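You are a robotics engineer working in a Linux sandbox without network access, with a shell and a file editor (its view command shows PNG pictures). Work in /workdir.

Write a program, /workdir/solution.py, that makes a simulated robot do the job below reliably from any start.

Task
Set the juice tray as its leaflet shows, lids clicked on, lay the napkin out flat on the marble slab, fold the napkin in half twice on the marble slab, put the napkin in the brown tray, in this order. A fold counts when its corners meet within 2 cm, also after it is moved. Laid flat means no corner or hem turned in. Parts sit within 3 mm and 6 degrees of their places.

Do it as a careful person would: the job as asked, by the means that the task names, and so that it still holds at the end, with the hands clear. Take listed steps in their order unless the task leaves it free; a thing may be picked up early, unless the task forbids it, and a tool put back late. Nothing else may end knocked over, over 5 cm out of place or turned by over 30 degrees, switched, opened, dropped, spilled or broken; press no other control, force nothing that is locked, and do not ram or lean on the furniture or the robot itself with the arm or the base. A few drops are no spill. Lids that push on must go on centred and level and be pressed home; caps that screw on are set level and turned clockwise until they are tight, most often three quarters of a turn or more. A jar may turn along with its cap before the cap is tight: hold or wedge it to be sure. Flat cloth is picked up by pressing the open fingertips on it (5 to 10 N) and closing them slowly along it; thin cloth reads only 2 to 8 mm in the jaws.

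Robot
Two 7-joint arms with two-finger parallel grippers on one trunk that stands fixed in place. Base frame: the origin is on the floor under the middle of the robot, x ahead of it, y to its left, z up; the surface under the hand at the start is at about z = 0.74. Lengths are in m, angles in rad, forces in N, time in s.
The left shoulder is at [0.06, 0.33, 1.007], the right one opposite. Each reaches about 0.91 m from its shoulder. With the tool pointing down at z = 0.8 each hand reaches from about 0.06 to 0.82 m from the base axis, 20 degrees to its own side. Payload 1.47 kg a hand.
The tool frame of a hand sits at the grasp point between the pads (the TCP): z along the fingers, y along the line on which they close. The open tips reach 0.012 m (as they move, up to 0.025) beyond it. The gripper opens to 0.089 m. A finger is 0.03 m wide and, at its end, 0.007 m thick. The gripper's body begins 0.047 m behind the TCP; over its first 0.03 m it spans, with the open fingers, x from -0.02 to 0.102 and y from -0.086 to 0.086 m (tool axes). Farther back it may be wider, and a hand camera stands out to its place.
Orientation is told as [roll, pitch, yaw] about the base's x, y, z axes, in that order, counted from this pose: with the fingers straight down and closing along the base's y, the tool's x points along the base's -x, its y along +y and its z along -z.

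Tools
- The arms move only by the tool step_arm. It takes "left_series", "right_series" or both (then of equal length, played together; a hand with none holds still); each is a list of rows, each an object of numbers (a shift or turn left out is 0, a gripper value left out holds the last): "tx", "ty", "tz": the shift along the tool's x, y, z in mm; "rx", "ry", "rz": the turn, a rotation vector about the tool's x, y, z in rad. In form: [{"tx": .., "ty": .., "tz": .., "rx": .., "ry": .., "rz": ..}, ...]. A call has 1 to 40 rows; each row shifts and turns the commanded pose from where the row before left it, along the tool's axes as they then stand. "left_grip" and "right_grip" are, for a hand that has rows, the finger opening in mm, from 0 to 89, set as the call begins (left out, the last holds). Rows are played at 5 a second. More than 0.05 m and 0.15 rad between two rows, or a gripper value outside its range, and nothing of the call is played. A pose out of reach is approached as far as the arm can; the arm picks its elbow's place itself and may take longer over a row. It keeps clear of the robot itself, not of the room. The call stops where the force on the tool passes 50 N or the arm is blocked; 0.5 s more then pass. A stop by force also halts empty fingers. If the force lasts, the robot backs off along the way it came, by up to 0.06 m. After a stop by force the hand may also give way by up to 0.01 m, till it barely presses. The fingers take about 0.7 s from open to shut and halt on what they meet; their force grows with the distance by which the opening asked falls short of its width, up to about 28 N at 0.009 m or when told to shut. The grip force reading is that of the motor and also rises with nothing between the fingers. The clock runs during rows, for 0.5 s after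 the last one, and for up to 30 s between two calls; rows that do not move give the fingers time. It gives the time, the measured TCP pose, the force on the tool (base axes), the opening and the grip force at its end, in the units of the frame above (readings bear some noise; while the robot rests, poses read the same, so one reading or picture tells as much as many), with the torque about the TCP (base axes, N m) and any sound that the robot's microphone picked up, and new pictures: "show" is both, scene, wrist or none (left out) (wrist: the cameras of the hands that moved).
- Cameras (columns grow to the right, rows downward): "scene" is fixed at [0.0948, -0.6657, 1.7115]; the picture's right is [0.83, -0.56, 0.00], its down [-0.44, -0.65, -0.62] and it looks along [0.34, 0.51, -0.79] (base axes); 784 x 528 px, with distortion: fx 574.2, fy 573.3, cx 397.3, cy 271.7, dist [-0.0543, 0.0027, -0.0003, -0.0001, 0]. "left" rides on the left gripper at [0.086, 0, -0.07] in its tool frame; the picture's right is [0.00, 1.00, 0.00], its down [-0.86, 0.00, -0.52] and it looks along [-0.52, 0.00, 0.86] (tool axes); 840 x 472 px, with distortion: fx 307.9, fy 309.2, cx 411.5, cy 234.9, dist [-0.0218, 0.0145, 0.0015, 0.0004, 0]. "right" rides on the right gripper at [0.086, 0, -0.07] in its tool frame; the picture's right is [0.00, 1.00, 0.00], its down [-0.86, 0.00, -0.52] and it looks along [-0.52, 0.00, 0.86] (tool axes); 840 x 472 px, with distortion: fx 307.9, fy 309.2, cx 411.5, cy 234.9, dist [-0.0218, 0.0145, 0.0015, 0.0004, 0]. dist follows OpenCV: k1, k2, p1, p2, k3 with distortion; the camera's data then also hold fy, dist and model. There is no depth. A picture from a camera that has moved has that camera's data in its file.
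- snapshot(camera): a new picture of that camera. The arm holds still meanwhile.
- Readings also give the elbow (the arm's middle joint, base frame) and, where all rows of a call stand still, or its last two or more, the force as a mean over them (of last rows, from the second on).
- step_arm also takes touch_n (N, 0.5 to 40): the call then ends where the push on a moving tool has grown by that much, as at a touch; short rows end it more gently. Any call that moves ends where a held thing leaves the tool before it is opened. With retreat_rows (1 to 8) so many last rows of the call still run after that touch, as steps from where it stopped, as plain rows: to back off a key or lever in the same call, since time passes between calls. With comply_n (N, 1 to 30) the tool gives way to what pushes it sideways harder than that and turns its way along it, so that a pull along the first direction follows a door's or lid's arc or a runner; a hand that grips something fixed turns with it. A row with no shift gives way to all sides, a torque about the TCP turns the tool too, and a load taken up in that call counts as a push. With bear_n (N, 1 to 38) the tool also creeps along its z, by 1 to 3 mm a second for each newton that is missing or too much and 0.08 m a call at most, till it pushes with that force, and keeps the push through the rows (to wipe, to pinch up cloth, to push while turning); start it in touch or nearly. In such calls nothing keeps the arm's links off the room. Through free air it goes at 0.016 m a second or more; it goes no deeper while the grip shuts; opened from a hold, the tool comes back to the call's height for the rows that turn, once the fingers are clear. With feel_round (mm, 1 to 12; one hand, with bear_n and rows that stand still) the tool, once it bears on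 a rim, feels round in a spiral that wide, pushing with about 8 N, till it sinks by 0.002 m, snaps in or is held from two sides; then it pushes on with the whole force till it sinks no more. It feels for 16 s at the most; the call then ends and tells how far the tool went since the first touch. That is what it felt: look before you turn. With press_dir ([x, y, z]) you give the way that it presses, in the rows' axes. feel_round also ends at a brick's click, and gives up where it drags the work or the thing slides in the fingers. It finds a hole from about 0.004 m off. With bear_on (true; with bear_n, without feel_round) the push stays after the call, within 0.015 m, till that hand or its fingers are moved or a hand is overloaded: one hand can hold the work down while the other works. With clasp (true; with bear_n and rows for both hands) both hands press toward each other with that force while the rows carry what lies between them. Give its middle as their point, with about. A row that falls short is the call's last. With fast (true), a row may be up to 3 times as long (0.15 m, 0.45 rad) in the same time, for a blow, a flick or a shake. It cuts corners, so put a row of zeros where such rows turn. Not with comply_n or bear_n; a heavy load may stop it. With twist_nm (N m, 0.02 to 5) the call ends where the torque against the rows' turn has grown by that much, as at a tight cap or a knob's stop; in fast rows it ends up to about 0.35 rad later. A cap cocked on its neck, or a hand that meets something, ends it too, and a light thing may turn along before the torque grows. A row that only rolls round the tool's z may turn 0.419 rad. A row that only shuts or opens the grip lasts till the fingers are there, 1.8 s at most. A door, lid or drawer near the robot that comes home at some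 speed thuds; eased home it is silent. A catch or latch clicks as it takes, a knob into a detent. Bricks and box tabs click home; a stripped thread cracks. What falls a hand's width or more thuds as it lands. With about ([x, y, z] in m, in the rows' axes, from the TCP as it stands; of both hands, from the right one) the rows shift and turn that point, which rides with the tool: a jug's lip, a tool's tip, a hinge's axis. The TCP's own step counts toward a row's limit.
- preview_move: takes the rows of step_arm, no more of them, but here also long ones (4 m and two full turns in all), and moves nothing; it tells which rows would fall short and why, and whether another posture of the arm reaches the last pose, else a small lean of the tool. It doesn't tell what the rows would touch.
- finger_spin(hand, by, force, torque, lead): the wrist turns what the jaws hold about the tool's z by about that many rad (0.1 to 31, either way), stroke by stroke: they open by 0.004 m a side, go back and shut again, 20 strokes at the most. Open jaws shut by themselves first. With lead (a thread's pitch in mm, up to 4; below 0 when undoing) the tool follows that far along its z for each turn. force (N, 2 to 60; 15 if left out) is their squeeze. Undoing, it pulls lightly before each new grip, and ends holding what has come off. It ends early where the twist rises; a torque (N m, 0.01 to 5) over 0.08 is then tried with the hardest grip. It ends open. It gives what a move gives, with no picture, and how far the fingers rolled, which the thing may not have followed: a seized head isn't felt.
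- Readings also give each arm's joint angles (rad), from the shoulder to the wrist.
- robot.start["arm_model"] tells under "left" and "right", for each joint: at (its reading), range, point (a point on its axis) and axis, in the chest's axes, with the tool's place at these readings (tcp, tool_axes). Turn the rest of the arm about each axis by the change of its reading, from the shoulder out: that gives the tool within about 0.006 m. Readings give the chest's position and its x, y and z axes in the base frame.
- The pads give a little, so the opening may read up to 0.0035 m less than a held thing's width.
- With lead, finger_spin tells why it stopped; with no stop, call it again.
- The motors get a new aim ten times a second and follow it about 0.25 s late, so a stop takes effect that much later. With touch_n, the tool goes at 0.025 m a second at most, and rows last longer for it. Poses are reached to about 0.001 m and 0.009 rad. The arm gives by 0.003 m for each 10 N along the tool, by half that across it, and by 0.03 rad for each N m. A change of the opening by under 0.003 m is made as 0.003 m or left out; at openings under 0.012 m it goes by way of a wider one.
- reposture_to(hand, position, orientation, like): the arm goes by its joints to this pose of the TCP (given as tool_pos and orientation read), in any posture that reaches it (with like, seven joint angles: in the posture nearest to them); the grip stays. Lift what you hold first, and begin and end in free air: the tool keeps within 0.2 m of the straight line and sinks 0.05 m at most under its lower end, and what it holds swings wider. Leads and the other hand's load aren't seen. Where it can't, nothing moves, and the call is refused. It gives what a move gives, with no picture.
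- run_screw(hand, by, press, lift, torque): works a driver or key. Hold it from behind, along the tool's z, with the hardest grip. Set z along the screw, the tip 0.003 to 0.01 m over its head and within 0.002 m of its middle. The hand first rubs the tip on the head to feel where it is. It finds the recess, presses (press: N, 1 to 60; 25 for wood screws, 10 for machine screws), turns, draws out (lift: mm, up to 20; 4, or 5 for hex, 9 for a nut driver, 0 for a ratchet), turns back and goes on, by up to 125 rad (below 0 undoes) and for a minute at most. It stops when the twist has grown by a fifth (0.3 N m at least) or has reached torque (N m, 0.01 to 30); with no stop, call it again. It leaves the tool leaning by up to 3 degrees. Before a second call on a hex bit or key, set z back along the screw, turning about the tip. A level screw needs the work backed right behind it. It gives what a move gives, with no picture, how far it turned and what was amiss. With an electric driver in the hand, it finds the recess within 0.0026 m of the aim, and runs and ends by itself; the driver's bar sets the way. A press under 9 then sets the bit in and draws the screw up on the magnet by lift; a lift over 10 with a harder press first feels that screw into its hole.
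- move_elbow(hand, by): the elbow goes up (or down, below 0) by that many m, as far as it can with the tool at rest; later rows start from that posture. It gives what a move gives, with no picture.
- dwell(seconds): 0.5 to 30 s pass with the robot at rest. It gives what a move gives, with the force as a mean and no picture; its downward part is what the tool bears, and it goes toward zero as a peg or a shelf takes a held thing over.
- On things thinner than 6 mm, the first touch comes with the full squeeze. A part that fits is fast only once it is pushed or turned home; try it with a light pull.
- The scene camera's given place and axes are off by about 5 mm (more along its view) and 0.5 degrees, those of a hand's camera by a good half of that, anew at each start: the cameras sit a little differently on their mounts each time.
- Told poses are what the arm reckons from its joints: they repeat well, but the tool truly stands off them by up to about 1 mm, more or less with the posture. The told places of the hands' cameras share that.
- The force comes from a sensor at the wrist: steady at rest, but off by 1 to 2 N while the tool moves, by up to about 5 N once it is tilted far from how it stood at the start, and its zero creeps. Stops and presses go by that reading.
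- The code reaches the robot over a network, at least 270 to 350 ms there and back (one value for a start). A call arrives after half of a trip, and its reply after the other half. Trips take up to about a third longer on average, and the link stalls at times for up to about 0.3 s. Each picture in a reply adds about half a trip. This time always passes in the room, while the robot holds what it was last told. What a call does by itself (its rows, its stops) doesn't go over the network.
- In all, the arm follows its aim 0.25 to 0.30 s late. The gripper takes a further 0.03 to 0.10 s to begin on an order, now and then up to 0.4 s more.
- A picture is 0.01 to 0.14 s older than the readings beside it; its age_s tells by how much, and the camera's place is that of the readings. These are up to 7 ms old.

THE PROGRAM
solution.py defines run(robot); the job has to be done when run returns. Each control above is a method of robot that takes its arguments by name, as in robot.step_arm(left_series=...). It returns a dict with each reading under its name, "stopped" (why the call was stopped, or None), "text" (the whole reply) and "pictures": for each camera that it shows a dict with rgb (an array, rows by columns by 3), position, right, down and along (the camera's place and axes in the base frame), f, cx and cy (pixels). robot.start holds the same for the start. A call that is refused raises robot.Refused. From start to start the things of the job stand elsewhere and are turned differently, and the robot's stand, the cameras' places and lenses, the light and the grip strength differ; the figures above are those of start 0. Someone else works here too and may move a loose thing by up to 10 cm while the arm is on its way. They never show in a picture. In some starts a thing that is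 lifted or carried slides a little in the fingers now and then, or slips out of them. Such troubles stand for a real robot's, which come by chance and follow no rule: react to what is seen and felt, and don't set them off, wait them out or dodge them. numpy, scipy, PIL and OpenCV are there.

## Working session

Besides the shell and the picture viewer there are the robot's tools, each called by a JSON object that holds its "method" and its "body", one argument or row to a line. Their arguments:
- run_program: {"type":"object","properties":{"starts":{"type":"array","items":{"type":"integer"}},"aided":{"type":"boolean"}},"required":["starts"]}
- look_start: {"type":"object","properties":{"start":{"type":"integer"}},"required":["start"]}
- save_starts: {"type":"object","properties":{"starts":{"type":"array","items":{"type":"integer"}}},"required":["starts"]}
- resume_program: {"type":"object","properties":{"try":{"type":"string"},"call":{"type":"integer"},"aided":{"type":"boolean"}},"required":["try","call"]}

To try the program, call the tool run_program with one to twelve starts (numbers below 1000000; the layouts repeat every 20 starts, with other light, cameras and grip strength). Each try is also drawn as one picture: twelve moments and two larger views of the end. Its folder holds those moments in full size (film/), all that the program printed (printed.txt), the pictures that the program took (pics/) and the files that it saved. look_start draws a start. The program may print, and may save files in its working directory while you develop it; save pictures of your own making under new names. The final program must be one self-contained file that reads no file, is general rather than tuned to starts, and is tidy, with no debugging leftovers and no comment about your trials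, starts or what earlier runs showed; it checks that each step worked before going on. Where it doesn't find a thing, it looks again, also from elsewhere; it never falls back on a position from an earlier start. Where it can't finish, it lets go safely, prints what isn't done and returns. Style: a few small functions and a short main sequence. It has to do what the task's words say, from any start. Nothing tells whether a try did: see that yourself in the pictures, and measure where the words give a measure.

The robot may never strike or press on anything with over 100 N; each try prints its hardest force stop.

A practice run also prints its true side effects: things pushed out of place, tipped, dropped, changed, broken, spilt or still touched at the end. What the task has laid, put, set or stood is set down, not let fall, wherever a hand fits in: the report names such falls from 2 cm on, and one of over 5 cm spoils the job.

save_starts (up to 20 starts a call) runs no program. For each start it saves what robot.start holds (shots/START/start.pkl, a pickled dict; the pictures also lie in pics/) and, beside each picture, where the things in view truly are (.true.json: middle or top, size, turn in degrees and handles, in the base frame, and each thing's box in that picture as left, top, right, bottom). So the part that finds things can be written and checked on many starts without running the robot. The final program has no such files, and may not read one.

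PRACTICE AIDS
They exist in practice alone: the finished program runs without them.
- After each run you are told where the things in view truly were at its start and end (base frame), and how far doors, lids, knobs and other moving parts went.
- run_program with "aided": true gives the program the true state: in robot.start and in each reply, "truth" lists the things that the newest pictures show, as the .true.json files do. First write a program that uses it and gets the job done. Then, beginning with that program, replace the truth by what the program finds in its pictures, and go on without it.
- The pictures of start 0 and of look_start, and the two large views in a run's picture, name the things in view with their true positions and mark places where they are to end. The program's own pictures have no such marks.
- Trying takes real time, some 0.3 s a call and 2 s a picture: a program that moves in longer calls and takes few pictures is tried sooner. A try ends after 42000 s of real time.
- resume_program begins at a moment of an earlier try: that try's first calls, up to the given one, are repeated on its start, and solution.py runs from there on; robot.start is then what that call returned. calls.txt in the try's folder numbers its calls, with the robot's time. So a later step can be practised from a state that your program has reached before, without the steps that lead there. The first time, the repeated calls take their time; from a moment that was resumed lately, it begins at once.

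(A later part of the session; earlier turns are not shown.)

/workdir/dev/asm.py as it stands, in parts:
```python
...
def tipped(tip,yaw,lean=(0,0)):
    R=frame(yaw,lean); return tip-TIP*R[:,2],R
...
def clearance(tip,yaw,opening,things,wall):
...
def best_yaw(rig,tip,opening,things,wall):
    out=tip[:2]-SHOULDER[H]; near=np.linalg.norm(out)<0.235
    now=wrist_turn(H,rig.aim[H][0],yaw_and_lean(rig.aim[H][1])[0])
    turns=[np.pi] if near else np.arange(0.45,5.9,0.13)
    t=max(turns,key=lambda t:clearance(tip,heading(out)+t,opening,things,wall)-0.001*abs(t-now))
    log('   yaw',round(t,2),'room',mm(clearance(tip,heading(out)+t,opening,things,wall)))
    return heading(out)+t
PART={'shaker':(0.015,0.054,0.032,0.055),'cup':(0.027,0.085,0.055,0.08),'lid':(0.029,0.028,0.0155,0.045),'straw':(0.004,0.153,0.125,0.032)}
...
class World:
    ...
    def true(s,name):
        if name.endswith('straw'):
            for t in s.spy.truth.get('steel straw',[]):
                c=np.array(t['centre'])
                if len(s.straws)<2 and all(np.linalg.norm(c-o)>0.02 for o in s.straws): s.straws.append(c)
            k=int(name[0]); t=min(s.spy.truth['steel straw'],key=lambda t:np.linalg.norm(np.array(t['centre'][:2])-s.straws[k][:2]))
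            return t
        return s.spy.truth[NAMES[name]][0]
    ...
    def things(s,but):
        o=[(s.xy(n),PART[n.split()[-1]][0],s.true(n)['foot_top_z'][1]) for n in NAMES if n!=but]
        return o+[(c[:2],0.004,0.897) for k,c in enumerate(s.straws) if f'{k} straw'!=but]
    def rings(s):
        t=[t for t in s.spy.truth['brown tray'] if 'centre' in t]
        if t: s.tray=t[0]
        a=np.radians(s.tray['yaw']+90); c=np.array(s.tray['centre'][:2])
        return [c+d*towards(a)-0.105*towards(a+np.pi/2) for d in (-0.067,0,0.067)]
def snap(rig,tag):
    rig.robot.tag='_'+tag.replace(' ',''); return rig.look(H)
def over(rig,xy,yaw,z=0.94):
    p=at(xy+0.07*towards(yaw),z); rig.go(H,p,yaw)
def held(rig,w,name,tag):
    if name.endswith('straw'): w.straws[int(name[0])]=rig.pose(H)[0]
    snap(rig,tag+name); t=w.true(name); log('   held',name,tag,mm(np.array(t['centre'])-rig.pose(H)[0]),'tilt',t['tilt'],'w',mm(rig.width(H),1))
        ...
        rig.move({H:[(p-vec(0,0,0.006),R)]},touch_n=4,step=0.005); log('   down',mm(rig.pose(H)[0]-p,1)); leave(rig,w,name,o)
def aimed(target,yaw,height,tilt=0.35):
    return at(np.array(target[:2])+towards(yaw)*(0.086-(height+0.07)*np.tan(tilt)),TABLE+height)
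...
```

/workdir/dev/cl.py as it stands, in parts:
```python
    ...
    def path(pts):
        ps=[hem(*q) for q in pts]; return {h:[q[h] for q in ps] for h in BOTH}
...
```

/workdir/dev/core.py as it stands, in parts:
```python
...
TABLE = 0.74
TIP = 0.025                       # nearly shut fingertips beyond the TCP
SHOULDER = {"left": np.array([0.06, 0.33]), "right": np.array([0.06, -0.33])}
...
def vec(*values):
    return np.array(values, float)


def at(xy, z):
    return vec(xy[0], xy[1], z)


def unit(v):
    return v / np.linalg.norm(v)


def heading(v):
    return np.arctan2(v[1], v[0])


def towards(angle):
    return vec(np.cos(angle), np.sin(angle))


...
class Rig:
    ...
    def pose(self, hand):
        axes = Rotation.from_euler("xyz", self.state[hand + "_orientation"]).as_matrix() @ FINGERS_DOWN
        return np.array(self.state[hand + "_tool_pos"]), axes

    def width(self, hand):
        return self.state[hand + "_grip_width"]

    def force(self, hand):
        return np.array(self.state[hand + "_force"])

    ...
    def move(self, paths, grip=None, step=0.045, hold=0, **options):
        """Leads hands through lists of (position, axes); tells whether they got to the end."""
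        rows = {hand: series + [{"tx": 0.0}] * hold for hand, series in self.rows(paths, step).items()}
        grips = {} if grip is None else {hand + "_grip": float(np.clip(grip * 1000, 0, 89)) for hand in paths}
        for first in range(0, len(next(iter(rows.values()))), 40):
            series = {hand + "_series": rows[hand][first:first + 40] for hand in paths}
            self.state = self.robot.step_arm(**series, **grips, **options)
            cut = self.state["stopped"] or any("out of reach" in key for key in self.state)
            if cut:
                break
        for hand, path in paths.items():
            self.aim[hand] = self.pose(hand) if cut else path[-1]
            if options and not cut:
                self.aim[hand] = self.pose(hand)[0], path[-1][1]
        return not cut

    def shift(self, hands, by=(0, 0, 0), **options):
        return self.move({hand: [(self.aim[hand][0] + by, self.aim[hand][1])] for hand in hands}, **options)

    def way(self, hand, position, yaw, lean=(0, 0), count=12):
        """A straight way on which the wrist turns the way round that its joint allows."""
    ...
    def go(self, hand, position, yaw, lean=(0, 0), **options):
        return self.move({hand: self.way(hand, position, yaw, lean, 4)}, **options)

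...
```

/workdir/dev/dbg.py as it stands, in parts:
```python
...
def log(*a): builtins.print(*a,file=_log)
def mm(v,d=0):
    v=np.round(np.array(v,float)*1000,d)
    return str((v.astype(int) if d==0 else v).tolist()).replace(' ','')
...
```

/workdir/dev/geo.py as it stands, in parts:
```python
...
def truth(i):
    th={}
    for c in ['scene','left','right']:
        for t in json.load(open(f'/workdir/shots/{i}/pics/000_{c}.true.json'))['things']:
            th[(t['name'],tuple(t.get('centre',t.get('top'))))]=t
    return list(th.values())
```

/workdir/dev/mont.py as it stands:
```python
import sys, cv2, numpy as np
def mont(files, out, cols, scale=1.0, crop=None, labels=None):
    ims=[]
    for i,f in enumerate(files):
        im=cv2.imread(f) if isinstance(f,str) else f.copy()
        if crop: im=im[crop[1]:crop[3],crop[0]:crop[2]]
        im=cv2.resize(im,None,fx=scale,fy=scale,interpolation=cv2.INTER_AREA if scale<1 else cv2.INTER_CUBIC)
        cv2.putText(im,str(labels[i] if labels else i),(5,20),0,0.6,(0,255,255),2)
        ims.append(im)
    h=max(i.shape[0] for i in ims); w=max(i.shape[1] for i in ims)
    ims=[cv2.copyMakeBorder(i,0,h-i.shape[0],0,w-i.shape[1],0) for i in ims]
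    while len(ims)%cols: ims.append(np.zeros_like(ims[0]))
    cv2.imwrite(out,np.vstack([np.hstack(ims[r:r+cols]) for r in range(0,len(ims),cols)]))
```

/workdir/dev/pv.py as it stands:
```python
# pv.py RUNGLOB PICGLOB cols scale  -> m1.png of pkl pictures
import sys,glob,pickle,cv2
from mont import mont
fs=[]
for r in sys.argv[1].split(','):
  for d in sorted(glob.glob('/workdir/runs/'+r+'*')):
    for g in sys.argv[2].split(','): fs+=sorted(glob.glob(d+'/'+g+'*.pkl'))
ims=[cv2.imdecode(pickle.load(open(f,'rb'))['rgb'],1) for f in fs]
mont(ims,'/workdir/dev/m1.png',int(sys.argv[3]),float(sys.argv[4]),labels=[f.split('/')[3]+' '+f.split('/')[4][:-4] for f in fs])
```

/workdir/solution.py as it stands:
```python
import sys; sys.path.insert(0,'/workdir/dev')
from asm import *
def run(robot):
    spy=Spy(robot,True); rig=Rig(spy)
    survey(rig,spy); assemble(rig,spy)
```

```bash
cd /workdir; for d in runs/038*; do echo $d; grep -E "^   |reach|FLIP" $d/log.txt | cut -c1-170; cat $d/printed.txt | tail -5; tail -1 $d/log.txt; done
```

```text
runs/038_start0
[4] t=16  |r [430,115,989] F[-0.1, 0.2, 0.1] w88.8 g0 FLIP[0.0, 0.7, 1.2, 1.5, -0.7, 1.4, 1.4]   W21
[6] t=19  |r [404,112,938] F[0.1, 0.1, 0.2] w88.8 g0 FLIP[-0.1, 0.9, 1.5, 1.7, -0.9, 1.4, 0.2]   W26
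[8] t=21  |r [420,0,1079] F[-0.1, 0.2, 0.3] w88.8 g0 FLIP[-0.5, 0.8, 1.8, 1.6, -0.8, 1.7, -0.3]   W30
[10] t=24  |r [439,-250,1078] F[0.1, 0.4, 0.1] w88.8 g0 FLIP[-1.2, 1.1, 2.2, 1.9, -0.9, 1.9, -0.5]   W35
[12] t=30  |r [440,-420,1079] F[0.0, 0.1, 0.1] w88.8 g0 FLIP[-2.0, 0.7, 2.2, 2.0, -0.5, 1.6, 1.9]   W45
[14] t=34  |r [420,-149,1079] F[0.0, -0.1, 0.1] w88.8 g0 FLIP[-1.8, 0.4, 2.4, 2.0, -0.3, 1.4, 2.3]   W51
[16] t=36  |r [545,-274,939] F[0.0, 0.2, 0.2] w88.8 g0 FLIP[-1.9, -0.2, 2.0, 2.0, 0.2, 1.1, 1.5]   W56
   yaw 3.05 room 19
[18] t=40  |r [540,-468,934] F[0.0, 0.1, 0.2] w88.8 g0 FLIP[-2.4, -0.2, 2.1, 2.0, 0.2, 1.1, -0.1]   W63
[20] t=42  |r [586,-488,830] F[-0.1, -0.2, 0.0] w88.8 g0 FLIP[-2.7, -0.6, 2.3, 1.9, 0.6, 0.9, -0.3]   W67
[22] t=45  |r [585,-488,831] F[0.0, -0.1, 0.2] w54.8 g0 FLIP[-2.7, -0.6, 2.3, 1.9, 0.6, 0.9, -0.3]   W72
[23] t=47 touch_n=6 |r [585,-488,796] F[-0.2, -0.1, 0.4] w54.8 g0 FLIP[-2.7, -0.7, 2.3, 1.9, 0.6, 0.9, -0.3]   W75
[24] t=49  |r [585,-488,796] F[-0.2, 0.0, 0.5] w29.7 g28 FLIP[-2.7, -0.7, 2.3, 1.9, 0.6, 0.9, -0.3]   W79
   held shaker got [1,0,-29] tilt 0 w 29.7
[26] t=51  |r [585,-488,816] F[-0.1, -0.3, -0.3] w28.9 g28 FLIP[-2.7, -0.6, 2.3, 1.9, 0.6, 0.9, -0.3]   W83
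[27] t=52  |r [585,-488,961] F[0.2, -0.4, -0.7] w28.9 g28 FLIP[-2.6, -0.4, 2.2, 1.7, 0.4, 1.2, -0.2]   W87
   held shaker up [2,0,-43] tilt 0 w 28.9
   yaw 3.83 room 35
[29] t=55  |r [545,-344,961] F[-0.1, -0.1, -0.3] w28.9 g28 FLIP[-2.3, -0.1, 2.2, 2.0, 0.1, 1.1, -0.8]   W93
   held shaker there [1,0,-44] tilt 0 w 28.9
[31] t=57  |r [546,-345,825] F[-0.1, 0.3, 1.0] w28.9 g28 FLIP[-2.4, -0.4, 2.4, 2.1, 0.4, 0.8, -0.9]   W99
   held shaker low [0,1,-44] tilt 0 w 28.9
[33] t=59 touch_n=4 |r [545,-344,825] F[-0.2, -0.2, -0.1] w28.9 g28 FLIP[-2.4, -0.4, 2.4, 2.1, 0.4, 0.8, -0.9] stopped in row 2 (right hand): the force on the tool change
   down [0.1,1.0,21.6]
[34] t=61  |r [545,-344,824] F[-0.2, 0.1, 0.2] w48.9 g0 FLIP[-2.4, -0.4, 2.4, 2.1, 0.4, 0.8, -0.9]   W107
[35] t=62  |r [545,-345,940] F[0.0, 0.1, 0.6] w48.9 g0 FLIP[-2.2, -0.1, 2.2, 2.0, 0.1, 1.0, -0.8]   W111
   left shaker [0.546, -0.342, 0.773] 0 [0.746, 0.8]
   ring [545,-345]
[37] t=67  |r [545,-275,940] F[-0.1, -0.1, -0.2] w48.9 g0 FLIP[-2.0, -0.2, 2.1, 2.0, 0.2, 1.0, 1.6]   W117
   yaw 1.23 room 35
[39] t=70  |r [320,-136,935] F[-0.2, -0.1, 0.4] w88.8 g0 FLIP[-1.9, 0.6, 2.6, 2.6, -0.3, 1.1, 2.3]   W122
[41] t=72  |r [328,-185,862] F[-0.2, 0.2, 0.1] w88.8 g0 FLIP[-2.0, 0.5, 2.4, 2.7, -0.4, 0.9, 2.3]   W126
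[43] t=74  |r [328,-185,862] F[-0.3, -0.3, 0.3] w79.7 g0 FLIP[-2.0, 0.5, 2.4, 2.7, -0.5, 0.9, 2.3]   W129
[44] t=76 touch_n=6 |r [328,-185,820] F[-0.2, -0.3, 0.3] w79.7 g0 FLIP[-1.9, 0.4, 2.3, 2.8, -0.5, 0.7, 2.2]   W133
[45] t=78  |r [328,-185,820] F[-0.2, -0.2, 0.5] w53.2 g28 FLIP[-1.9, 0.4, 2.3, 2.8, -0.5, 0.7, 2.2]   W136
   held orange cup got [0,1,-38] tilt 0 w 53.2
[47] t=80  |r [328,-185,840] F[-0.3, 0.2, -0.2] w53.2 g28 FLIP[-1.9, 0.5, 2.4, 2.8, -0.4, 0.8, 2.2]   W141
[48] t=82  |r [328,-184,985] F[-0.3, -0.1, 0.1] w53.2 g27 FLIP[-2.0, 0.7, 2.6, 2.5, -0.4, 1.3, 2.3]   W144
   held orange cup up [-1,0,-38] tilt 0 w 53.2
   yaw 3.31 room 31
[50] t=84  |r [422,-285,985] F[-0.3, -0.2, 0.5] w0.0 g15 FLIP[-1.8, 0.8, 2.2, 2.3, -0.6, 1.4, 1.2] stopped in row 8 (right hand): the held thing left the tool; the comma 
   held orange cup there [88,32,-212] tilt 84 w 0.0
[52] t=87  |r [478,-345,848] F[-0.1, 0.3, 0.5] w0.0 g16 FLIP[-1.5, 0.8, 1.6, 2.3, -1.0, 1.1, 0.5]   W156
   held orange cup low [52,235,-77] tilt 88 w 0.0
[54] t=89 touch_n=4 |r [478,-344,821] F[0.2, -0.3, 0.2] w0.0 g16 FLIP[-1.5, 0.9, 1.5, 2.3, -1.0, 1.1, 0.6]   W161
   down [0.2,0.5,-5.1]
[55] t=91  |r [478,-345,821] F[-0.2, -0.2, 0.2] w20.0 g0 FLIP[-1.5, 0.9, 1.5, 2.3, -1.0, 1.1, 0.6]   W163
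[56] t=92  |r [478,-345,939] F[-0.5, -0.6, 0.1] w20.0 g0 FLIP[-1.6, 0.8, 1.9, 2.2, -0.8, 1.3, 0.5]   W165
   left orange cup [0.53, -0.11, 0.771] 88 [0.737, 0.804]
   ring [478,-345]
[58] t=97  |r [545,-276,940] F[-0.1, -0.4, 0.2] w20.0 g0 FLIP[-1.2, 0.4, 1.4, 2.0, -0.4, 1.1, 2.0]   W172
   yaw 1.49 room 35
[60] t=100  |r [342,-47,936] F[0.0, -0.5, 0.3] w88.8 g0 FLIP[-1.3, 0.4, 2.1, 2.3, -0.4, 1.1, 2.1]   W176
[62] t=102  |r [370,-89,862] F[-0.1, 0.1, 0.0] w88.8 g0 FLIP[-1.2, 0.3, 1.9, 2.5, -0.4, 0.8, 1.9]   W180
   MOVED late green cup [-1,-68]
[64] t=104  |r [369,-89,940] F[-0.1, -0.2, 0.4] w88.8 g0 FLIP[-1.4, 0.5, 2.1, 2.3, -0.4, 1.1, 2.0]   W183
   yaw 1.49 room 35
[65] t=105  |r [349,-130,936] F[0.0, -0.3, 0.6] w88.8 g0 FLIP[-1.5, 0.6, 2.3, 2.5, -0.5, 1.1, 2.2]   W185
[67] t=107  |r [368,-177,862] F[-0.5, -0.3, 0.2] w88.8 g0 FLIP[-1.6, 0.6, 2.0, 2.6, -0.6, 0.9, 2.1]   W189
[69] t=109  |r [368,-177,862] F[-0.5, -0.1, 0.3] w79.9 g0 FLIP[-1.6, 0.6, 2.0, 2.6, -0.6, 0.9, 2.1]   W192
[70] t=112 touch_n=6 |r [367,-176,820] F[-0.4, -0.1, 0.3] w79.9 g0 FLIP[-1.5, 0.4, 1.9, 2.7, -0.6, 0.7, 2.1]   W195
[71] t=114  |r [368,-177,820] F[-0.4, -0.6, 0.1] w53.2 g28 FLIP[-1.5, 0.4, 1.9, 2.7, -0.6, 0.7, 2.1]   W198
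   held green cup got [-1,0,-38] tilt 0 w 53.2
[73] t=116  |r [367,-177,841] F[-0.1, -0.1, -0.4] w53.2 g27 FLIP[-1.5, 0.5, 2.0, 2.6, -0.6, 0.8, 2.1]   W203
[74] t=117  |r [367,-176,986] F[-0.2, 0.0, -0.4] w53.2 g28 FLIP[-1.7, 0.7, 2.3, 2.4, -0.5, 1.3, 2.1]   W206
   held green cup up [0,0,-39] tilt 0 w 53.2
   yaw 3.05 room 34
[76] t=121  |r [613,-345,985] F[-0.1, -0.4, -0.6] w53.2 g28 FLIP[-1.0, 0.8, 1.5, 1.6, -0.8, 1.5, 0.6]   W213
   held green cup there [-1,0,-38] tilt 0 w 53.2
[78] t=123  |r [612,-345,848] F[-0.4, -0.3, -0.1] w53.2 g28 FLIP[-1.0, 1.0, 1.3, 1.8, -1.0, 1.3, 0.7]   W218
   held green cup low [-1,0,-38] tilt 0 w 53.2
[80] t=126 touch_n=4 |r [613,-344,827] F[0.2, 1.2, 0.5] w53.2 g28 FLIP[-1.0, 1.0, 1.3, 1.8, -1.0, 1.2, 0.7] stopped in row 6 (right hand): the force on the tool changed b
   down [0.9,1.0,0.6]
[81] t=127  |r [612,-345,826] F[-0.4, -0.1, 0.3] w72.9 g0 FLIP[-1.0, 1.0, 1.3, 1.8, -1.0, 1.2, 0.7]   W227
[82] t=128  |r [612,-344,940] F[-0.5, -0.7, 0.0] w72.9 g0 FLIP[-1.1, 0.9, 1.5, 1.7, -0.9, 1.4, 0.6]   W229
   left green cup [0.611, -0.343, 0.788] 0 [0.746, 0.831]
   ring [612,-345]
   yaw 0.97 room 35
[86] t=135  |r [416,-303,935] F[-0.3, 0.0, 0.2] w88.8 g0 FLIP[-1.9, 0.7, 2.1, 2.4, -0.6, 1.2, 2.8]   W240
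[88] t=138  |r [385,-345,806] F[-0.4, -0.1, 0.3] w88.8 g0 FLIP[-1.9, 0.6, 1.8, 2.7, -0.9, 0.8, 2.8]   W244
[90] t=140  |r [386,-345,805] F[-0.1, -0.3, 0.1] w45.1 g0 FLIP[-1.9, 0.6, 1.8, 2.7, -0.9, 0.8, 2.8]   W248
[91] t=141 touch_n=6 |r [386,-345,781] F[-0.1, -0.3, 0.2] w45.1 g0 FLIP[-1.8, 0.5, 1.6, 2.7, -0.9, 0.7, 2.8]   W250
[92] t=144  |r [386,-345,781] F[-0.2, -0.4, 0.4] w21.6 g28 FLIP[-1.8, 0.5, 1.6, 2.7, -0.9, 0.7, 2.8]   W254
   held orange lid got [0,1,-27] tilt 0 w 21.6
[94] t=145  |r [386,-345,801] F[0.0, 0.0, 0.0] w21.6 g28 FLIP[-1.9, 0.6, 1.7, 2.7, -0.9, 0.8, 2.8]   W260
[95] t=147  |r [386,-343,946] F[-0.2, -0.2, 0.0] w21.6 g28 FLIP[-2.1, 0.8, 2.2, 2.5, -0.7, 1.3, 2.8]   W265
   held orange lid up [0,0,-27] tilt 0 w 21.6
   yaw 0.97 room 35
[97] t=150  |r [531,-110,943] F[-0.3, -0.4, 0.3] w21.6 g28 FLIP[-0.6, 0.5, 1.2, 1.9, -0.5, 1.2, 2.5]   W275
   held orange lid there [-1,0,-27] tilt 0 w 21.6
   held orange lid low [0,1,-27] tilt 0 w 21.6
   touch [1.7,-0.1,-5.0]
   press [-0.6,-0.1,-15.9] []
[105] t=162  |r [530,-109,940] F[-0.1, -0.2, 0.1] w41.6 g0 FLIP[-0.6, 0.5, 1.2, 1.9, -0.5, 1.2, 2.5]   W302
   left orange lid [0.527, -0.109, 0.809] 5 [0.792, 0.827]
   yaw 1.49 room 35
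[109] t=169  |r [379,-384,938] F[-0.3, -0.2, 0.5] w88.8 g0 FLIP[-2.3, 0.8, 2.3, 2.5, -0.6, 1.2, 2.4]   W314
[111] t=171  |r [359,-432,809] F[-0.2, -0.3, 0.5] w88.8 g0 FLIP[-2.3, 0.6, 1.8, 2.7, -0.9, 0.8, 2.3]   W318
[113] t=174  |r [359,-432,809] F[-0.3, -0.2, 0.2] w44.8 g0 FLIP[-2.3, 0.6, 1.8, 2.7, -0.9, 0.8, 2.3]   W323
[114] t=175 touch_n=6 |r [359,-432,784] F[-0.4, 0.0, 0.3] w44.8 g0 FLIP[-2.2, 0.6, 1.7, 2.7, -0.9, 0.7, 2.3]   W325
[115] t=177  |r [359,-431,784] F[-0.4, 0.0, 0.3] w21.3 g28 FLIP[-2.2, 0.6, 1.7, 2.7, -0.9, 0.7, 2.3]   W329
   held green lid got [0,0,-30] tilt 0 w 21.3
[117] t=179  |r [358,-431,804] F[-0.1, -0.3, 0.2] w21.3 g28 FLIP[-2.2, 0.6, 1.8, 2.7, -0.9, 0.8, 2.3]   W334
[118] t=181  |r [358,-430,949] F[-0.2, -0.3, -0.3] w21.3 g28 FLIP[-2.4, 0.9, 2.3, 2.5, -0.7, 1.3, 2.3]   W338
   held green lid up [1,1,-30] tilt 0 w 21.3
   yaw 1.49 room 35
   held green lid there [0,0,-30] tilt 0 w 21.3
   held green lid low [-1,1,-30] tilt 0 w 21.3
   touch [0.1,1.3,6.9]
   press [2.7,1.3,1.1] []
   left green lid [0.612, -0.342, 0.839] 0 [0.825, 0.853]
   yaw 0.45 room 20
   held 0 straw got [3,1,-52] tilt 0 w 8.1
   held 0 straw up [3,1,-52] tilt 0 w 8.1
   yaw 0.45 room 35
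[143] t=219  |r [528,-110,1030] F[-0.4, -0.3, -0.2] w8.1 g28 FLIP[-1.6, -0.4, 1.8, 1.7, 0.4, 1.4, 2.4]   W424
   held 0 straw there [1,4,-53] tilt 0 w 8.1
[145] t=220  |r [528,-109,1001] F[-0.5, 0.1, 0.4] w8.1 g27 FLIP[-1.6, -0.4, 1.8, 1.8, 0.4, 1.3, 2.4]   W428
   held 0 straw low [2,2,-52] tilt 0 w 8.1
[147] t=224 touch_n=4 |r [527,-109,949] F[-0.5, -0.1, 0.8] w8.1 g28 FLIP[-1.6, -0.5, 1.9, 1.9, 0.5, 1.2, 2.4] stopped in row 13 (right hand): the force on the tool change
   down [0.3,-0.2,57.6]
[148] t=226  |r [527,-109,949] F[-0.4, 0.0, 0.3] w27.5 g0 FLIP[-1.6, -0.5, 1.9, 1.9, 0.5, 1.2, 2.4]  {'heard': 'thud'} W441
[149] t=227  |r [527,-110,999] F[-0.4, -0.3, 0.3] w27.5 g0 FLIP[-1.6, -0.4, 1.8, 1.8, 0.4, 1.3, 2.4]   W445
   left 0 straw [0.441, -0.176, 0.766] 92 [0.758, 0.774]
[151] t=230  |r [613,-273,960] F[-0.9, -0.3, -0.2] w27.5 g0 FLIP[-2.2, -0.5, 2.1, 1.7, 0.5, 1.3, 1.4]   W451
   yaw 1.49 room 35
[153] t=232  |r [544,-420,974] F[-0.2, -0.3, 0.2] w88.8 g0 FLIP[-2.1, -0.3, 1.8, 1.9, 0.3, 1.2, 1.5]   W455
[155] t=234  |r [526,-467,931] F[-0.7, -0.2, 0.4] w88.8 g0 FLIP[-2.2, -0.3, 1.8, 2.0, 0.3, 1.1, 1.4]   W459
[157] t=237  |r [526,-466,931] F[-0.8, -0.1, 0.0] w31.6 g0 FLIP[-2.2, -0.3, 1.8, 2.0, 0.3, 1.1, 1.4]   W462
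[158] t=239 touch_n=6 |r [526,-467,891] F[-0.6, -0.2, -0.1] w31.6 g0 FLIP[-2.3, -0.4, 1.9, 2.1, 0.4, 1.0, 1.3]   W466
[159] t=241  |r [526,-467,891] F[-0.5, -0.1, 0.1] w8.1 g28 FLIP[-2.3, -0.4, 1.9, 2.1, 0.4, 1.0, 1.3]   W470
   held 1 straw got [0,1,-70] tilt 0 w 8.1
[161] t=243  |r [526,-466,936] F[-0.7, -0.1, -0.2] w8.1 g28 FLIP[-2.2, -0.3, 1.8, 2.0, 0.3, 1.1, 1.4]   W475
[162] t=244  |r [526,-466,1048] F[-0.6, -0.2, 0.2] w8.1 g29 FLIP[-2.0, -0.2, 1.6, 1.8, 0.2, 1.4, 1.5]   W478
   held 1 straw up [0,0,-70] tilt 0 w 8.1
   yaw 1.49 room 35
[164] t=247  |r [612,-342,1047] F[-0.6, 0.2, 0.0] w8.1 g28 FLIP[-2.3, -0.5, 2.0, 1.5, 0.4, 1.5, 1.4]   W484
   held 1 straw there [-1,0,-70] tilt 1 w 8.1
[166] t=249  |r [612,-342,1001] F[-0.4, 0.1, -0.2] w8.1 g28 FLIP[-2.3, -0.5, 2.0, 1.6, 0.5, 1.4, 1.3]   W489
   held 1 straw low [-1,0,-71] tilt 1 w 8.1
[168] t=255 touch_n=4 |r [612,-342,893] F[-0.3, 0.0, 0.7] w8.1 g28 FLIP[-2.3, -0.6, 2.1, 1.8, 0.6, 1.1, 1.3] stopped in row 24 (right hand): the force on the tool changed
   down [0.1,-0.1,1.7]
[169] t=256  |r [612,-342,893] F[-0.5, -0.1, 0.1] w28.4 g0 FLIP[-2.3, -0.6, 2.1, 1.8, 0.6, 1.1, 1.3]   W513
[170] t=258  |r [611,-342,943] F[-0.2, 1.2, -0.4] w28.4 g0 FLIP[-2.3, -0.5, 2.0, 1.7, 0.5, 1.2, 1.3]   W514
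   left 1 straw [0.611, -0.342, 0.823] 1 [0.75, 0.895]
   left 1 straw [0.611, -0.342, 0.823] 1 [0.75, 0.895]
runs/038_start14
[1] t=5  |l [300,500,1051] F[0.1, 0.1, -0.1] w88.8 g0 FLIP[-2.7, 0.9, 2.5, 2.3, -0.5, 1.6, -0.2]   W7
[16] t=39  |r [445,-125,939] F[-0.1, -0.1, -0.2] w88.8 g0 FLIP[-1.0, -0.5, 1.4, 2.2, 0.5, 1.1, 1.6]   W61
   yaw 2.14 room 35
   held shaker got [0,0,-30] tilt 0 w 30.0
   held shaker up [-1,1,-30] tilt 0 w 30.0
   yaw 1.62 room 35
   held shaker there [-1,0,-30] tilt 0 w 30.0
[31] t=60  |r [444,-195,826] F[0.3, -0.3, -0.1] w30.0 g27 FLIP[-0.9, 0.1, 1.2, 2.5, -0.2, 0.7, 1.7]   W104
   held shaker low [0,-1,-31] tilt 1 w 30.0
   down [-0.7,-1.2,9.6]
   left shaker [0.475, -0.17, 0.765] 104 [0.739, 0.792]
   ring [445,-195]
[37] t=69  |r [446,-125,941] F[-0.3, 0.1, 0.2] w49.7 g0 FLIP[-0.9, -0.3, 1.3, 2.2, 0.4, 1.1, 1.8]   W121
   yaw 0.97 room 35
[44] t=80 touch_n=6 |r [262,-51,820] F[0.0, -0.1, 0.0] w79.6 g0 FLIP[-0.4, -0.5, 1.4, 2.6, 0.8, 0.8, 1.6]   W138
[45] t=82  |r [262,-51,821] F[0.0, 0.0, 0.0] w52.8 g28 FLIP[-0.4, -0.5, 1.4, 2.6, 0.8, 0.8, 1.6]   W142
   held orange cup got [0,1,-38] tilt 0 w 52.8
[47] t=84  |r [262,-50,840] F[-0.1, 0.2, -0.5] w52.8 g28 FLIP[-0.3, -0.6, 1.3, 2.6, 0.8, 0.9, 1.6]   W147
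   held orange cup up [-1,1,-37] tilt 0 w 52.8
   yaw 0.97 room 35
   held orange cup there [0,1,-38] tilt 0 w 52.8
   held orange cup low [0,1,-38] tilt 0 w 52.8
   down [0.4,1.7,0.8]
   left orange cup [0.378, -0.192, 0.788] 0 [0.746, 0.831]
   ring [378,-195]
   yaw 1.1 room 35
[60] t=104  |r [250,85,935] F[-0.2, 0.1, -0.2] w88.4 g0 FLIP[-0.5, -0.3, 1.5, 2.1, 0.4, 1.1, 1.9]   W186
[62] t=107  |r [278,43,863] F[0.2, 0.0, -0.3] w88.4 g0 FLIP[-0.7, -0.2, 1.7, 2.3, 0.3, 0.8, 1.8]   W190
[64] t=109  |r [278,43,862] F[-0.3, -0.1, -0.2] w79.6 g0 FLIP[-0.7, -0.2, 1.7, 2.3, 0.3, 0.8, 1.8]   W194
[65] t=112 touch_n=6 |r [277,44,820] F[-0.1, 0.2, -0.1] w79.6 g0 FLIP[-0.9, -0.3, 1.9, 2.3, 0.5, 0.7, 1.7]   W197
[66] t=114  |r [277,44,820] F[-0.1, 0.0, -0.1] w52.4 g28 FLIP[-0.9, -0.3, 1.9, 2.3, 0.5, 0.7, 1.7]   W201
   held green cup got [-1,2,-38] tilt 0 w 52.4
[68] t=116  |r [277,44,840] F[0.0, -0.1, -0.5] w52.4 g28 FLIP[-0.8, -0.3, 1.8, 2.3, 0.4, 0.8, 1.7]   W206
   held green cup up [-1,1,-37] tilt 0 w 52.4
   yaw 2.79 room 35
   held green cup there [-2,0,-37] tilt 0 w 52.4
   held green cup low [-1,0,-38] tilt 0 w 52.4
   down [-1.0,1.2,-0.0]
   left green cup [0.51, -0.193, 0.788] 0 [0.746, 0.831]
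   ring [512,-195]
   yaw 4.48 room 35
   held orange lid got [-1,2,-26] tilt 0 w 21.6
   held orange lid up [0,2,-27] tilt 0 w 21.6
   yaw 4.48 room 35
   held orange lid there [-2,2,-26] tilt 0 w 21.6
   held orange lid low [-1,2,-27] tilt 0 w 21.6
   touch [1.4,1.0,6.6]
   press [4.9,2.4,6.1] []
   left orange lid [0.38, -0.191, 0.84] 0 [0.826, 0.854]
   yaw 3.14 room 35
   held green lid got [-5,-2,-29] tilt 0 w 22.0
   held green lid up [-5,-2,-28] tilt 0 w 22.0
   yaw 3.18 room 35
   held green lid there [-4,-2,-29] tilt 0 w 22.0
   held green lid low [-5,-2,-29] tilt 0 w 22.0
   touch [1.0,-0.7,2.9]
   press [4.4,1.5,0.1] []
   left green lid [0.511, -0.193, 0.839] 0 [0.825, 0.853]
   yaw 0.45 room 20
   held 0 straw got [5,2,-53] tilt 0 w 8.1
   held 0 straw up [5,3,-53] tilt 0 w 8.1
   yaw 0.45 room 35
   held 0 straw there [4,4,-54] tilt 0 w 8.1
   held 0 straw low [4,4,-53] tilt 0 w 8.1
   down [0.1,-0.2,89.5]
   left 0 straw [0.281, -0.268, 0.744] 90 [0.738, 0.75]
   yaw 1.1 room 35
   held 1 straw got [0,1,-69] tilt 0 w 7.5
   held 1 straw up [0,0,-69] tilt 0 w 7.5
   yaw 1.1 room 35
   held 1 straw there [-1,0,-70] tilt 0 w 7.5
   held 1 straw low [0,0,-69] tilt 0 w 7.5
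   down [0.2,0.1,0.1]
   left 1 straw [0.51, -0.193, 0.823] 0 [0.75, 0.895]
   left 1 straw [0.51, -0.193, 0.823] 0 [0.75, 0.895]
```

```bash
cd /workdir
sed -i 's/or abs(st\[h+._joint angles.\]\[2\])>1.2/or abs(st[h+"_joint angles"][2])>2.9/' dev/dbg.py; grep -c FLIP dev/dbg.py
grep -h heard runs/038*/log.txt | sed 's/FLIP[^]]*]//' | cut -c1-200; grep -B12 "0 straw got" runs/038_start14/log.txt | sed 's/FLIP[^]]*]//' | cut -c1-150;  grep -B3 -A3 "   press" runs/038_start14/log.txt | sed 's/FLIP[^]]*]//' | cut -c1-210; cd dev; python pv.py 038_start14 'p*lowshaker,p*leftshaker,p*loworangelid,p*leftorangelid,p*near0straw,p*got0straw,p*low1straw,p*loworangecup,p*holegreen' 3 0.65
```

```text
1
[50] t=84  |r [422,-285,985] F[-0.3, -0.2, 0.5] w0.0 g15  stopped in row 8 (right hand): the held thing left the tool; the comma {'heard': 'thud'} W151
[125] t=191 touch_n=38 |r [614,-342,865] F[-7.7, -0.6, 28.0] w21.3 g28  {'heard': 'snap'} W370
[148] t=226  |r [527,-109,949] F[-0.4, 0.0, 0.3] w27.5 g0   {'heard': 'thud'} W441
[120] t=204 touch_n=38 |r [520,-190,866] F[-3.8, -1.6, 26.3] w22.0 g28  {'heard': 'snap'} W394
   left green lid [0.511, -0.193, 0.839] 0 [0.825, 0.853]
[125] t=214  |r [374,-122,943] F[-0.3, -0.2, -0.2] w42.0 g0   W413
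[126] pic p48_r_holeorange
   yaw 0.45 room 20
[127] t=218  |r [530,-320,957] F[0.0, 0.0, -0.3] w88.8 g0   W419
[128] pic p49_r_over0straw
[129] t=220  |r [484,-340,913] F[-0.4, -0.2, -0.4] w88.8 g0   W422
[130] pic p50_r_near0straw
[131] t=222  |r [484,-340,914] F[-0.2, 0.0, -0.1] w32.0 g0   W426
[132] t=224 touch_n=6 |r [484,-340,874] F[-0.2, 0.2, -0.1] w32.0 g0   W429
[133] t=227  |r [484,-340,874] F[-0.3, 0.0, -0.2] w8.1 g28   W433
[134] pic p51_r_got0straw
   held 0 straw got [5,2,-53] tilt 0 w 8.1
[96] t=161 touch_n=4 |r [379,-191,870] F[-0.3, -0.1, -0.2] w21.6 g28 stopped in row 6 (right hand): the force on the tool changed by as muc  W297
   touch [1.4,1.0,6.6]
[97] t=165 touch_n=38 |r [383,-190,870] F[-1.0, -0.3, 1.8] w21.6 g28 stopped in row 12 (right hand): the force on the tool changed by as mu  W311
   press [4.9,2.4,6.1] []
[98] t=166  |r [381,-191,870] F[0.2, 0.2, 9.8] w21.6 g28   W317
[99] t=168  |r [381,-191,870] F[-0.1, -0.2, -0.2] w41.6 g0   W324
[100] t=170  |r [378,-192,940] F[-0.3, -0.4, 0.1] w41.6 g0   W326
--
[119] t=201 touch_n=4 |r [516,-192,869] F[-0.5, 0.1, 0.3] w22.0 g28 stopped in row 7 (right hand): the force on the tool changed by as muc  W384
   touch [1.0,-0.7,2.9]
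[120] t=204 touch_n=38 |r [520,-190,866] F[-3.8, -1.6, 26.3] w22.0 g28  {'heard': 'snap'} W394
   press [4.4,1.5,0.1] []
[121] t=206  |r [517,-191,866] F[0.8, -0.5, 22.2] w22.0 g27   W398
[122] t=208  |r [517,-190,866] F[-0.3, 0.0, -0.4] w42.0 g0   W405
[123] t=209  |r [509,-193,923] F[-0.6, 0.0, -0.8] w42.0 g0   W406
```

View /workdir/dev/m1.png

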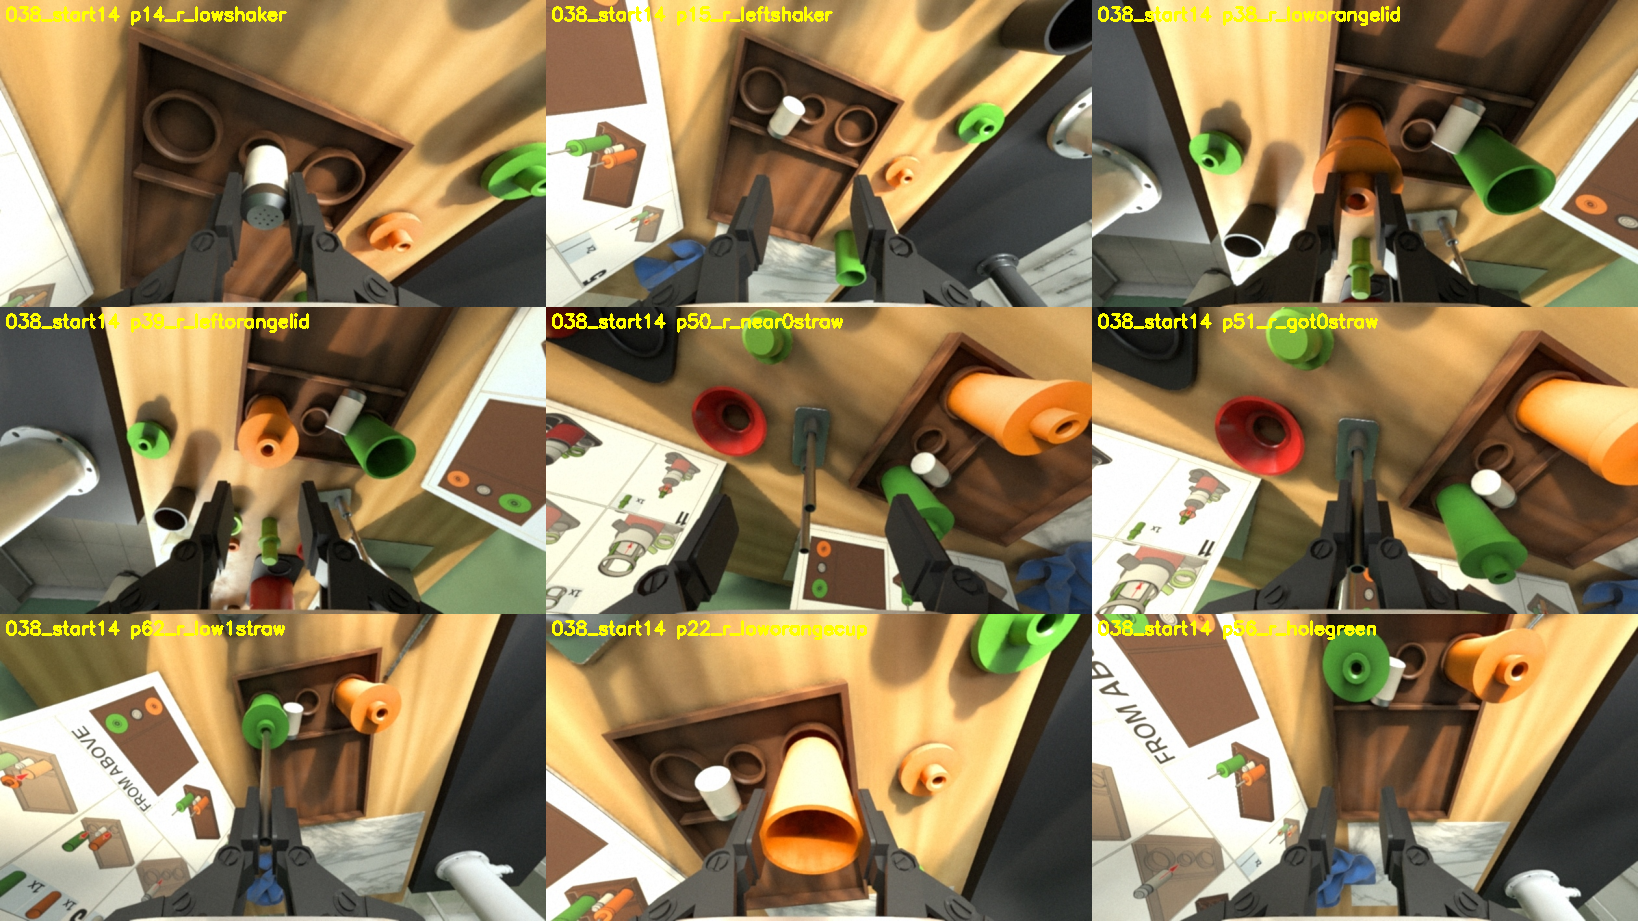

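```bash
cd /workdir; python - <<'E'
s=open('dev/core.py').read()
old=s[s.index("        for hand, path in paths.items():\n            self.aim[hand] = self.pose(hand) if cut"):s.index("    def shift(self")]
new='''        for hand, path in paths.items():
            (position, axes), (wanted, wanted_axes) = self.pose(hand), path[-1]
            free = np.linalg.norm(self.force(hand)) < 4
            astray = cut or "bear_n" in options or free and np.linalg.norm(position - wanted) > 0.002
            turned_away = cut or free and np.linalg.norm(axes - wanted_axes) > 0.02
            self.aim[hand] = position if astray else wanted, axes if turned_away else wanted_axes
        return not cut

'''
s=s.replace(old,new); open('dev/core.py','w').write(s)
s=open('dev/asm.py').read()
s=s.replace('-0.105*','-0.1025*')
s=s[:s.index('def held(')]+'''class Lost(Exception): pass
def held(rig,w,name,tag):
    if name.endswith('straw'): w.straws[int(name[0])]=rig.pose(H)[0]
    snap(rig,tag+name); t=w.true(name); log('   held',name,tag,mm(np.array(t['centre'])-rig.pose(H)[0]),'tilt',t['tilt'],'w',mm(rig.width(H),1))
def check(rig,w,name,tag):
    if rig.width(H)<0.004:
        log('   SLIPPED',name,tag,mm(rig.pose(H)[0])); rig.shift([H],(0,0,max(0.99-rig.aim[H][0][2],0.01)),grip=0.089,hold=5); p=rig.aim[H][0]
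        for yaw in (1.57,3.14,4.71):
            rig.go(H,at(p[:2]+0.04*towards(yaw),1.0),yaw); snap(rig,'fallen'+name)
        if 'straw' in name: log('   fell',rig.robot.truth['steel straw'])
        else: t=w.true(name); log('   fell',t['centre'],t['tilt'],t['foot_top_z'])
        raise Lost
def settle(rig,p,R):
    rig.move({H:[(p,R)]}); q,A=rig.pose(H); rig.aim[H]=q,A; rig.move({H:[(p,R)]}); log('   settle',mm(q-p,1),mm(rig.pose(H)[0]-p,1),mm(Rotation.from_matrix(R.T@A).as_rotvec()),mm(Rotation.from_matrix(R.T@rig.pose(H)[1]).as_rotvec()))
def pick(rig,w,name,wall):
    r,top,grip,opening=PART[name.split()[-1]]
    for k in range(4):
        xy=w.xy(name); tip=at(xy,TABLE+grip); yaw=best_yaw(rig,tip,opening,w.things(name),wall)
        out=xy-SHOULDER[H]; lean=-unit(out)*max(0.235-np.linalg.norm(out),0)/0.29; tip[2]+=0.015*np.linalg.norm(lean)
        rig.go(H,at(xy+0.02*towards(yaw)*(not lean.any()),max(0.935,TABLE+top+0.06)),yaw,lean,grip=0.089); snap(rig,'over'+name)
        if np.linalg.norm(w.xy(name)-xy)>0.002: log('   MOVED',name,mm(w.xy(name)-xy)); continue
        rig.move({H:[tipped(at(xy,0.915),yaw,lean),tipped(at(xy,TABLE+top+0.012),yaw,lean)]},grip=opening); snap(rig,'near'+name)
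        if np.linalg.norm(w.xy(name)-xy)>0.002: log('   MOVED late',name,mm(w.xy(name)-xy)); rig.shift([H],(0,0,0.94-rig.aim[H][0][2])); continue
        break
    rig.move({H:[tipped(tip,yaw,lean)]},touch_n=6)
    rig.shift([H],grip=0,hold=2)
    if rig.width(H)<0.004: log('   MISSED')
    return np.linalg.norm(lean)
def bring(rig,w,name,xy,z,lean,wall,gap):
    r,top,grip,opening=PART[name.split()[-1]]; hang=grip-(0.008 if 'straw' in name else 0)
    tip=at(xy,z+hang+0.015*lean); yaw=best_yaw(rig,tip,opening,w.things(name),wall); L=-lean*towards(yaw+np.pi)
    p,R=tipped(tip,yaw,L); a=rig.aim[H][0]; high=max(z+gap,0.782,0.81 if 'straw' in name else 0)+hang
    for q,rr,t in w.things(name):
        d=min(np.linalg.norm(a[:2]+s*(p-a)[:2]-q) for s in np.linspace(0,1,30))-rr
        high=max(high,t+0.02+hang if d<r+0.012 else t-0.02 if d<0.075 else t-0.06 if d<0.14 else 0)
    rig.move({H:[(at(a,high+TIP),rig.aim[H][1])]},step=0.025); check(rig,w,name,'up')
    rig.move({H:rig.way(H,at(p,high+TIP),yaw,L,4)},step=0.025); check(rig,w,name,'across')
    settle(rig,p+vec(0,0,gap),R); check(rig,w,name,'low'); held(rig,w,name,'low')
    return p,R,opening
def leave(rig,w,name,opening):
    rig.shift([H],grip=min(rig.width(H)+0.02,0.089),hold=1); rig.shift([H],(0,0,max(0.94-rig.aim[H][0][2],0.05)))
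    snap(rig,'left'+name); t=w.true(name); log('   left',name,mm(t['centre']),t['tilt'],t['foot_top_z']); return t['tilt']<5
def part(rig,w,name,wall,k,c):
    if 'lid' in name:
        lean=pick(rig,w,name,wall); p,R,o=bring(rig,w,name,w.xy(c+' cup'),0.825,lean,wall,0.022)
        rig.move({H:[(p-vec(0,0,0.003),R)]},touch_n=4,step=0.003); log('   touch',mm(rig.pose(H)[0]-p,1)); check(rig,w,name,'down')
        for f in (12,24,38):
            rig.shift([H],hold=8,bear_n=f,comply_n=2); log('   press',f,mm(rig.pose(H)[0]-p,1),rig.force(H),rig.state.get('heard'))
            if rig.state.get('heard'): break
        else:
            rig.shift([H],(0,0,-0.003),step=0.001); log('   press+',mm(rig.pose(H)[0]-p,1),rig.force(H),rig.state.get('heard'))
        rig.shift([H],(0,0,0.0003*rig.force(H)[2]))
    elif 'straw' in name:
        lean=pick(rig,w,name,wall); p,R,o=bring(rig,w,name,w.xy(c+' lid'),0.75,lean,wall,0.125)
        rig.move({H:[(p-vec(0,0,0.006),R)]},touch_n=4,step=0.005); log('   down',mm(rig.pose(H)[0]-p,1)); check(rig,w,name,'down')
    else:
        lean=pick(rig,w,name,wall); p,R,o=bring(rig,w,name,w.rings()[k],0.746,lean,wall,0.034)
        rig.move({H:[(p-vec(0,0,0.005),R)]},touch_n=4,step=0.005); log('   down',mm(rig.pose(H)[0]-p,1),'ring',mm(w.rings()[k],1)); check(rig,w,name,'down')
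    return leave(rig,w,name,o)
def assemble(rig,spy):
    w=World(spy); wall=spy.truth['marble slab'][0]['top'][0]+0.245; bad=set()
    over(rig,w.rings()[1],1.57); snap(rig,'rings'); over(rig,w.rings()[1],4.71); snap(rig,'rings'); w.true('0 straw')
    for name,k,c in (('shaker',1,'white'),('orange cup',0,'orange'),('green cup',2,'green'),('orange lid',0,'orange'),('green lid',0,'green'),('0 straw',0,'orange'),('1 straw',0,'green')):
        for again in range(2):
            if c in bad: break
            try:
                if not part(rig,w,name,wall,k,c): bad.add(c)
                break
            except Lost:
                if 'straw' in name or w.true(name)['tilt']>4 or w.true(name)['foot_top_z'][0]>0.741: bad.add(c)
'''+s[s.index('def aimed('):]
s=s.replace("    log('   yaw',round(t,2),'room',mm(clearance(tip,heading(out)+t,opening,things,wall)))\n","    room=clearance(tip,heading(out)+t,opening,things,wall)\n    if room<0.012: log('   TIGHT',round(t,2),mm(room))\n")
open('dev/asm.py','w').write(s)
E
sed -i 's/Spy(robot,True)/Spy(robot,False)/' solution.py; python -c "
import os; os.chdir('/tmp')
import sys; sys.path.insert(0,'/workdir/dev'); import asm"
```

```text
(no output)
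```

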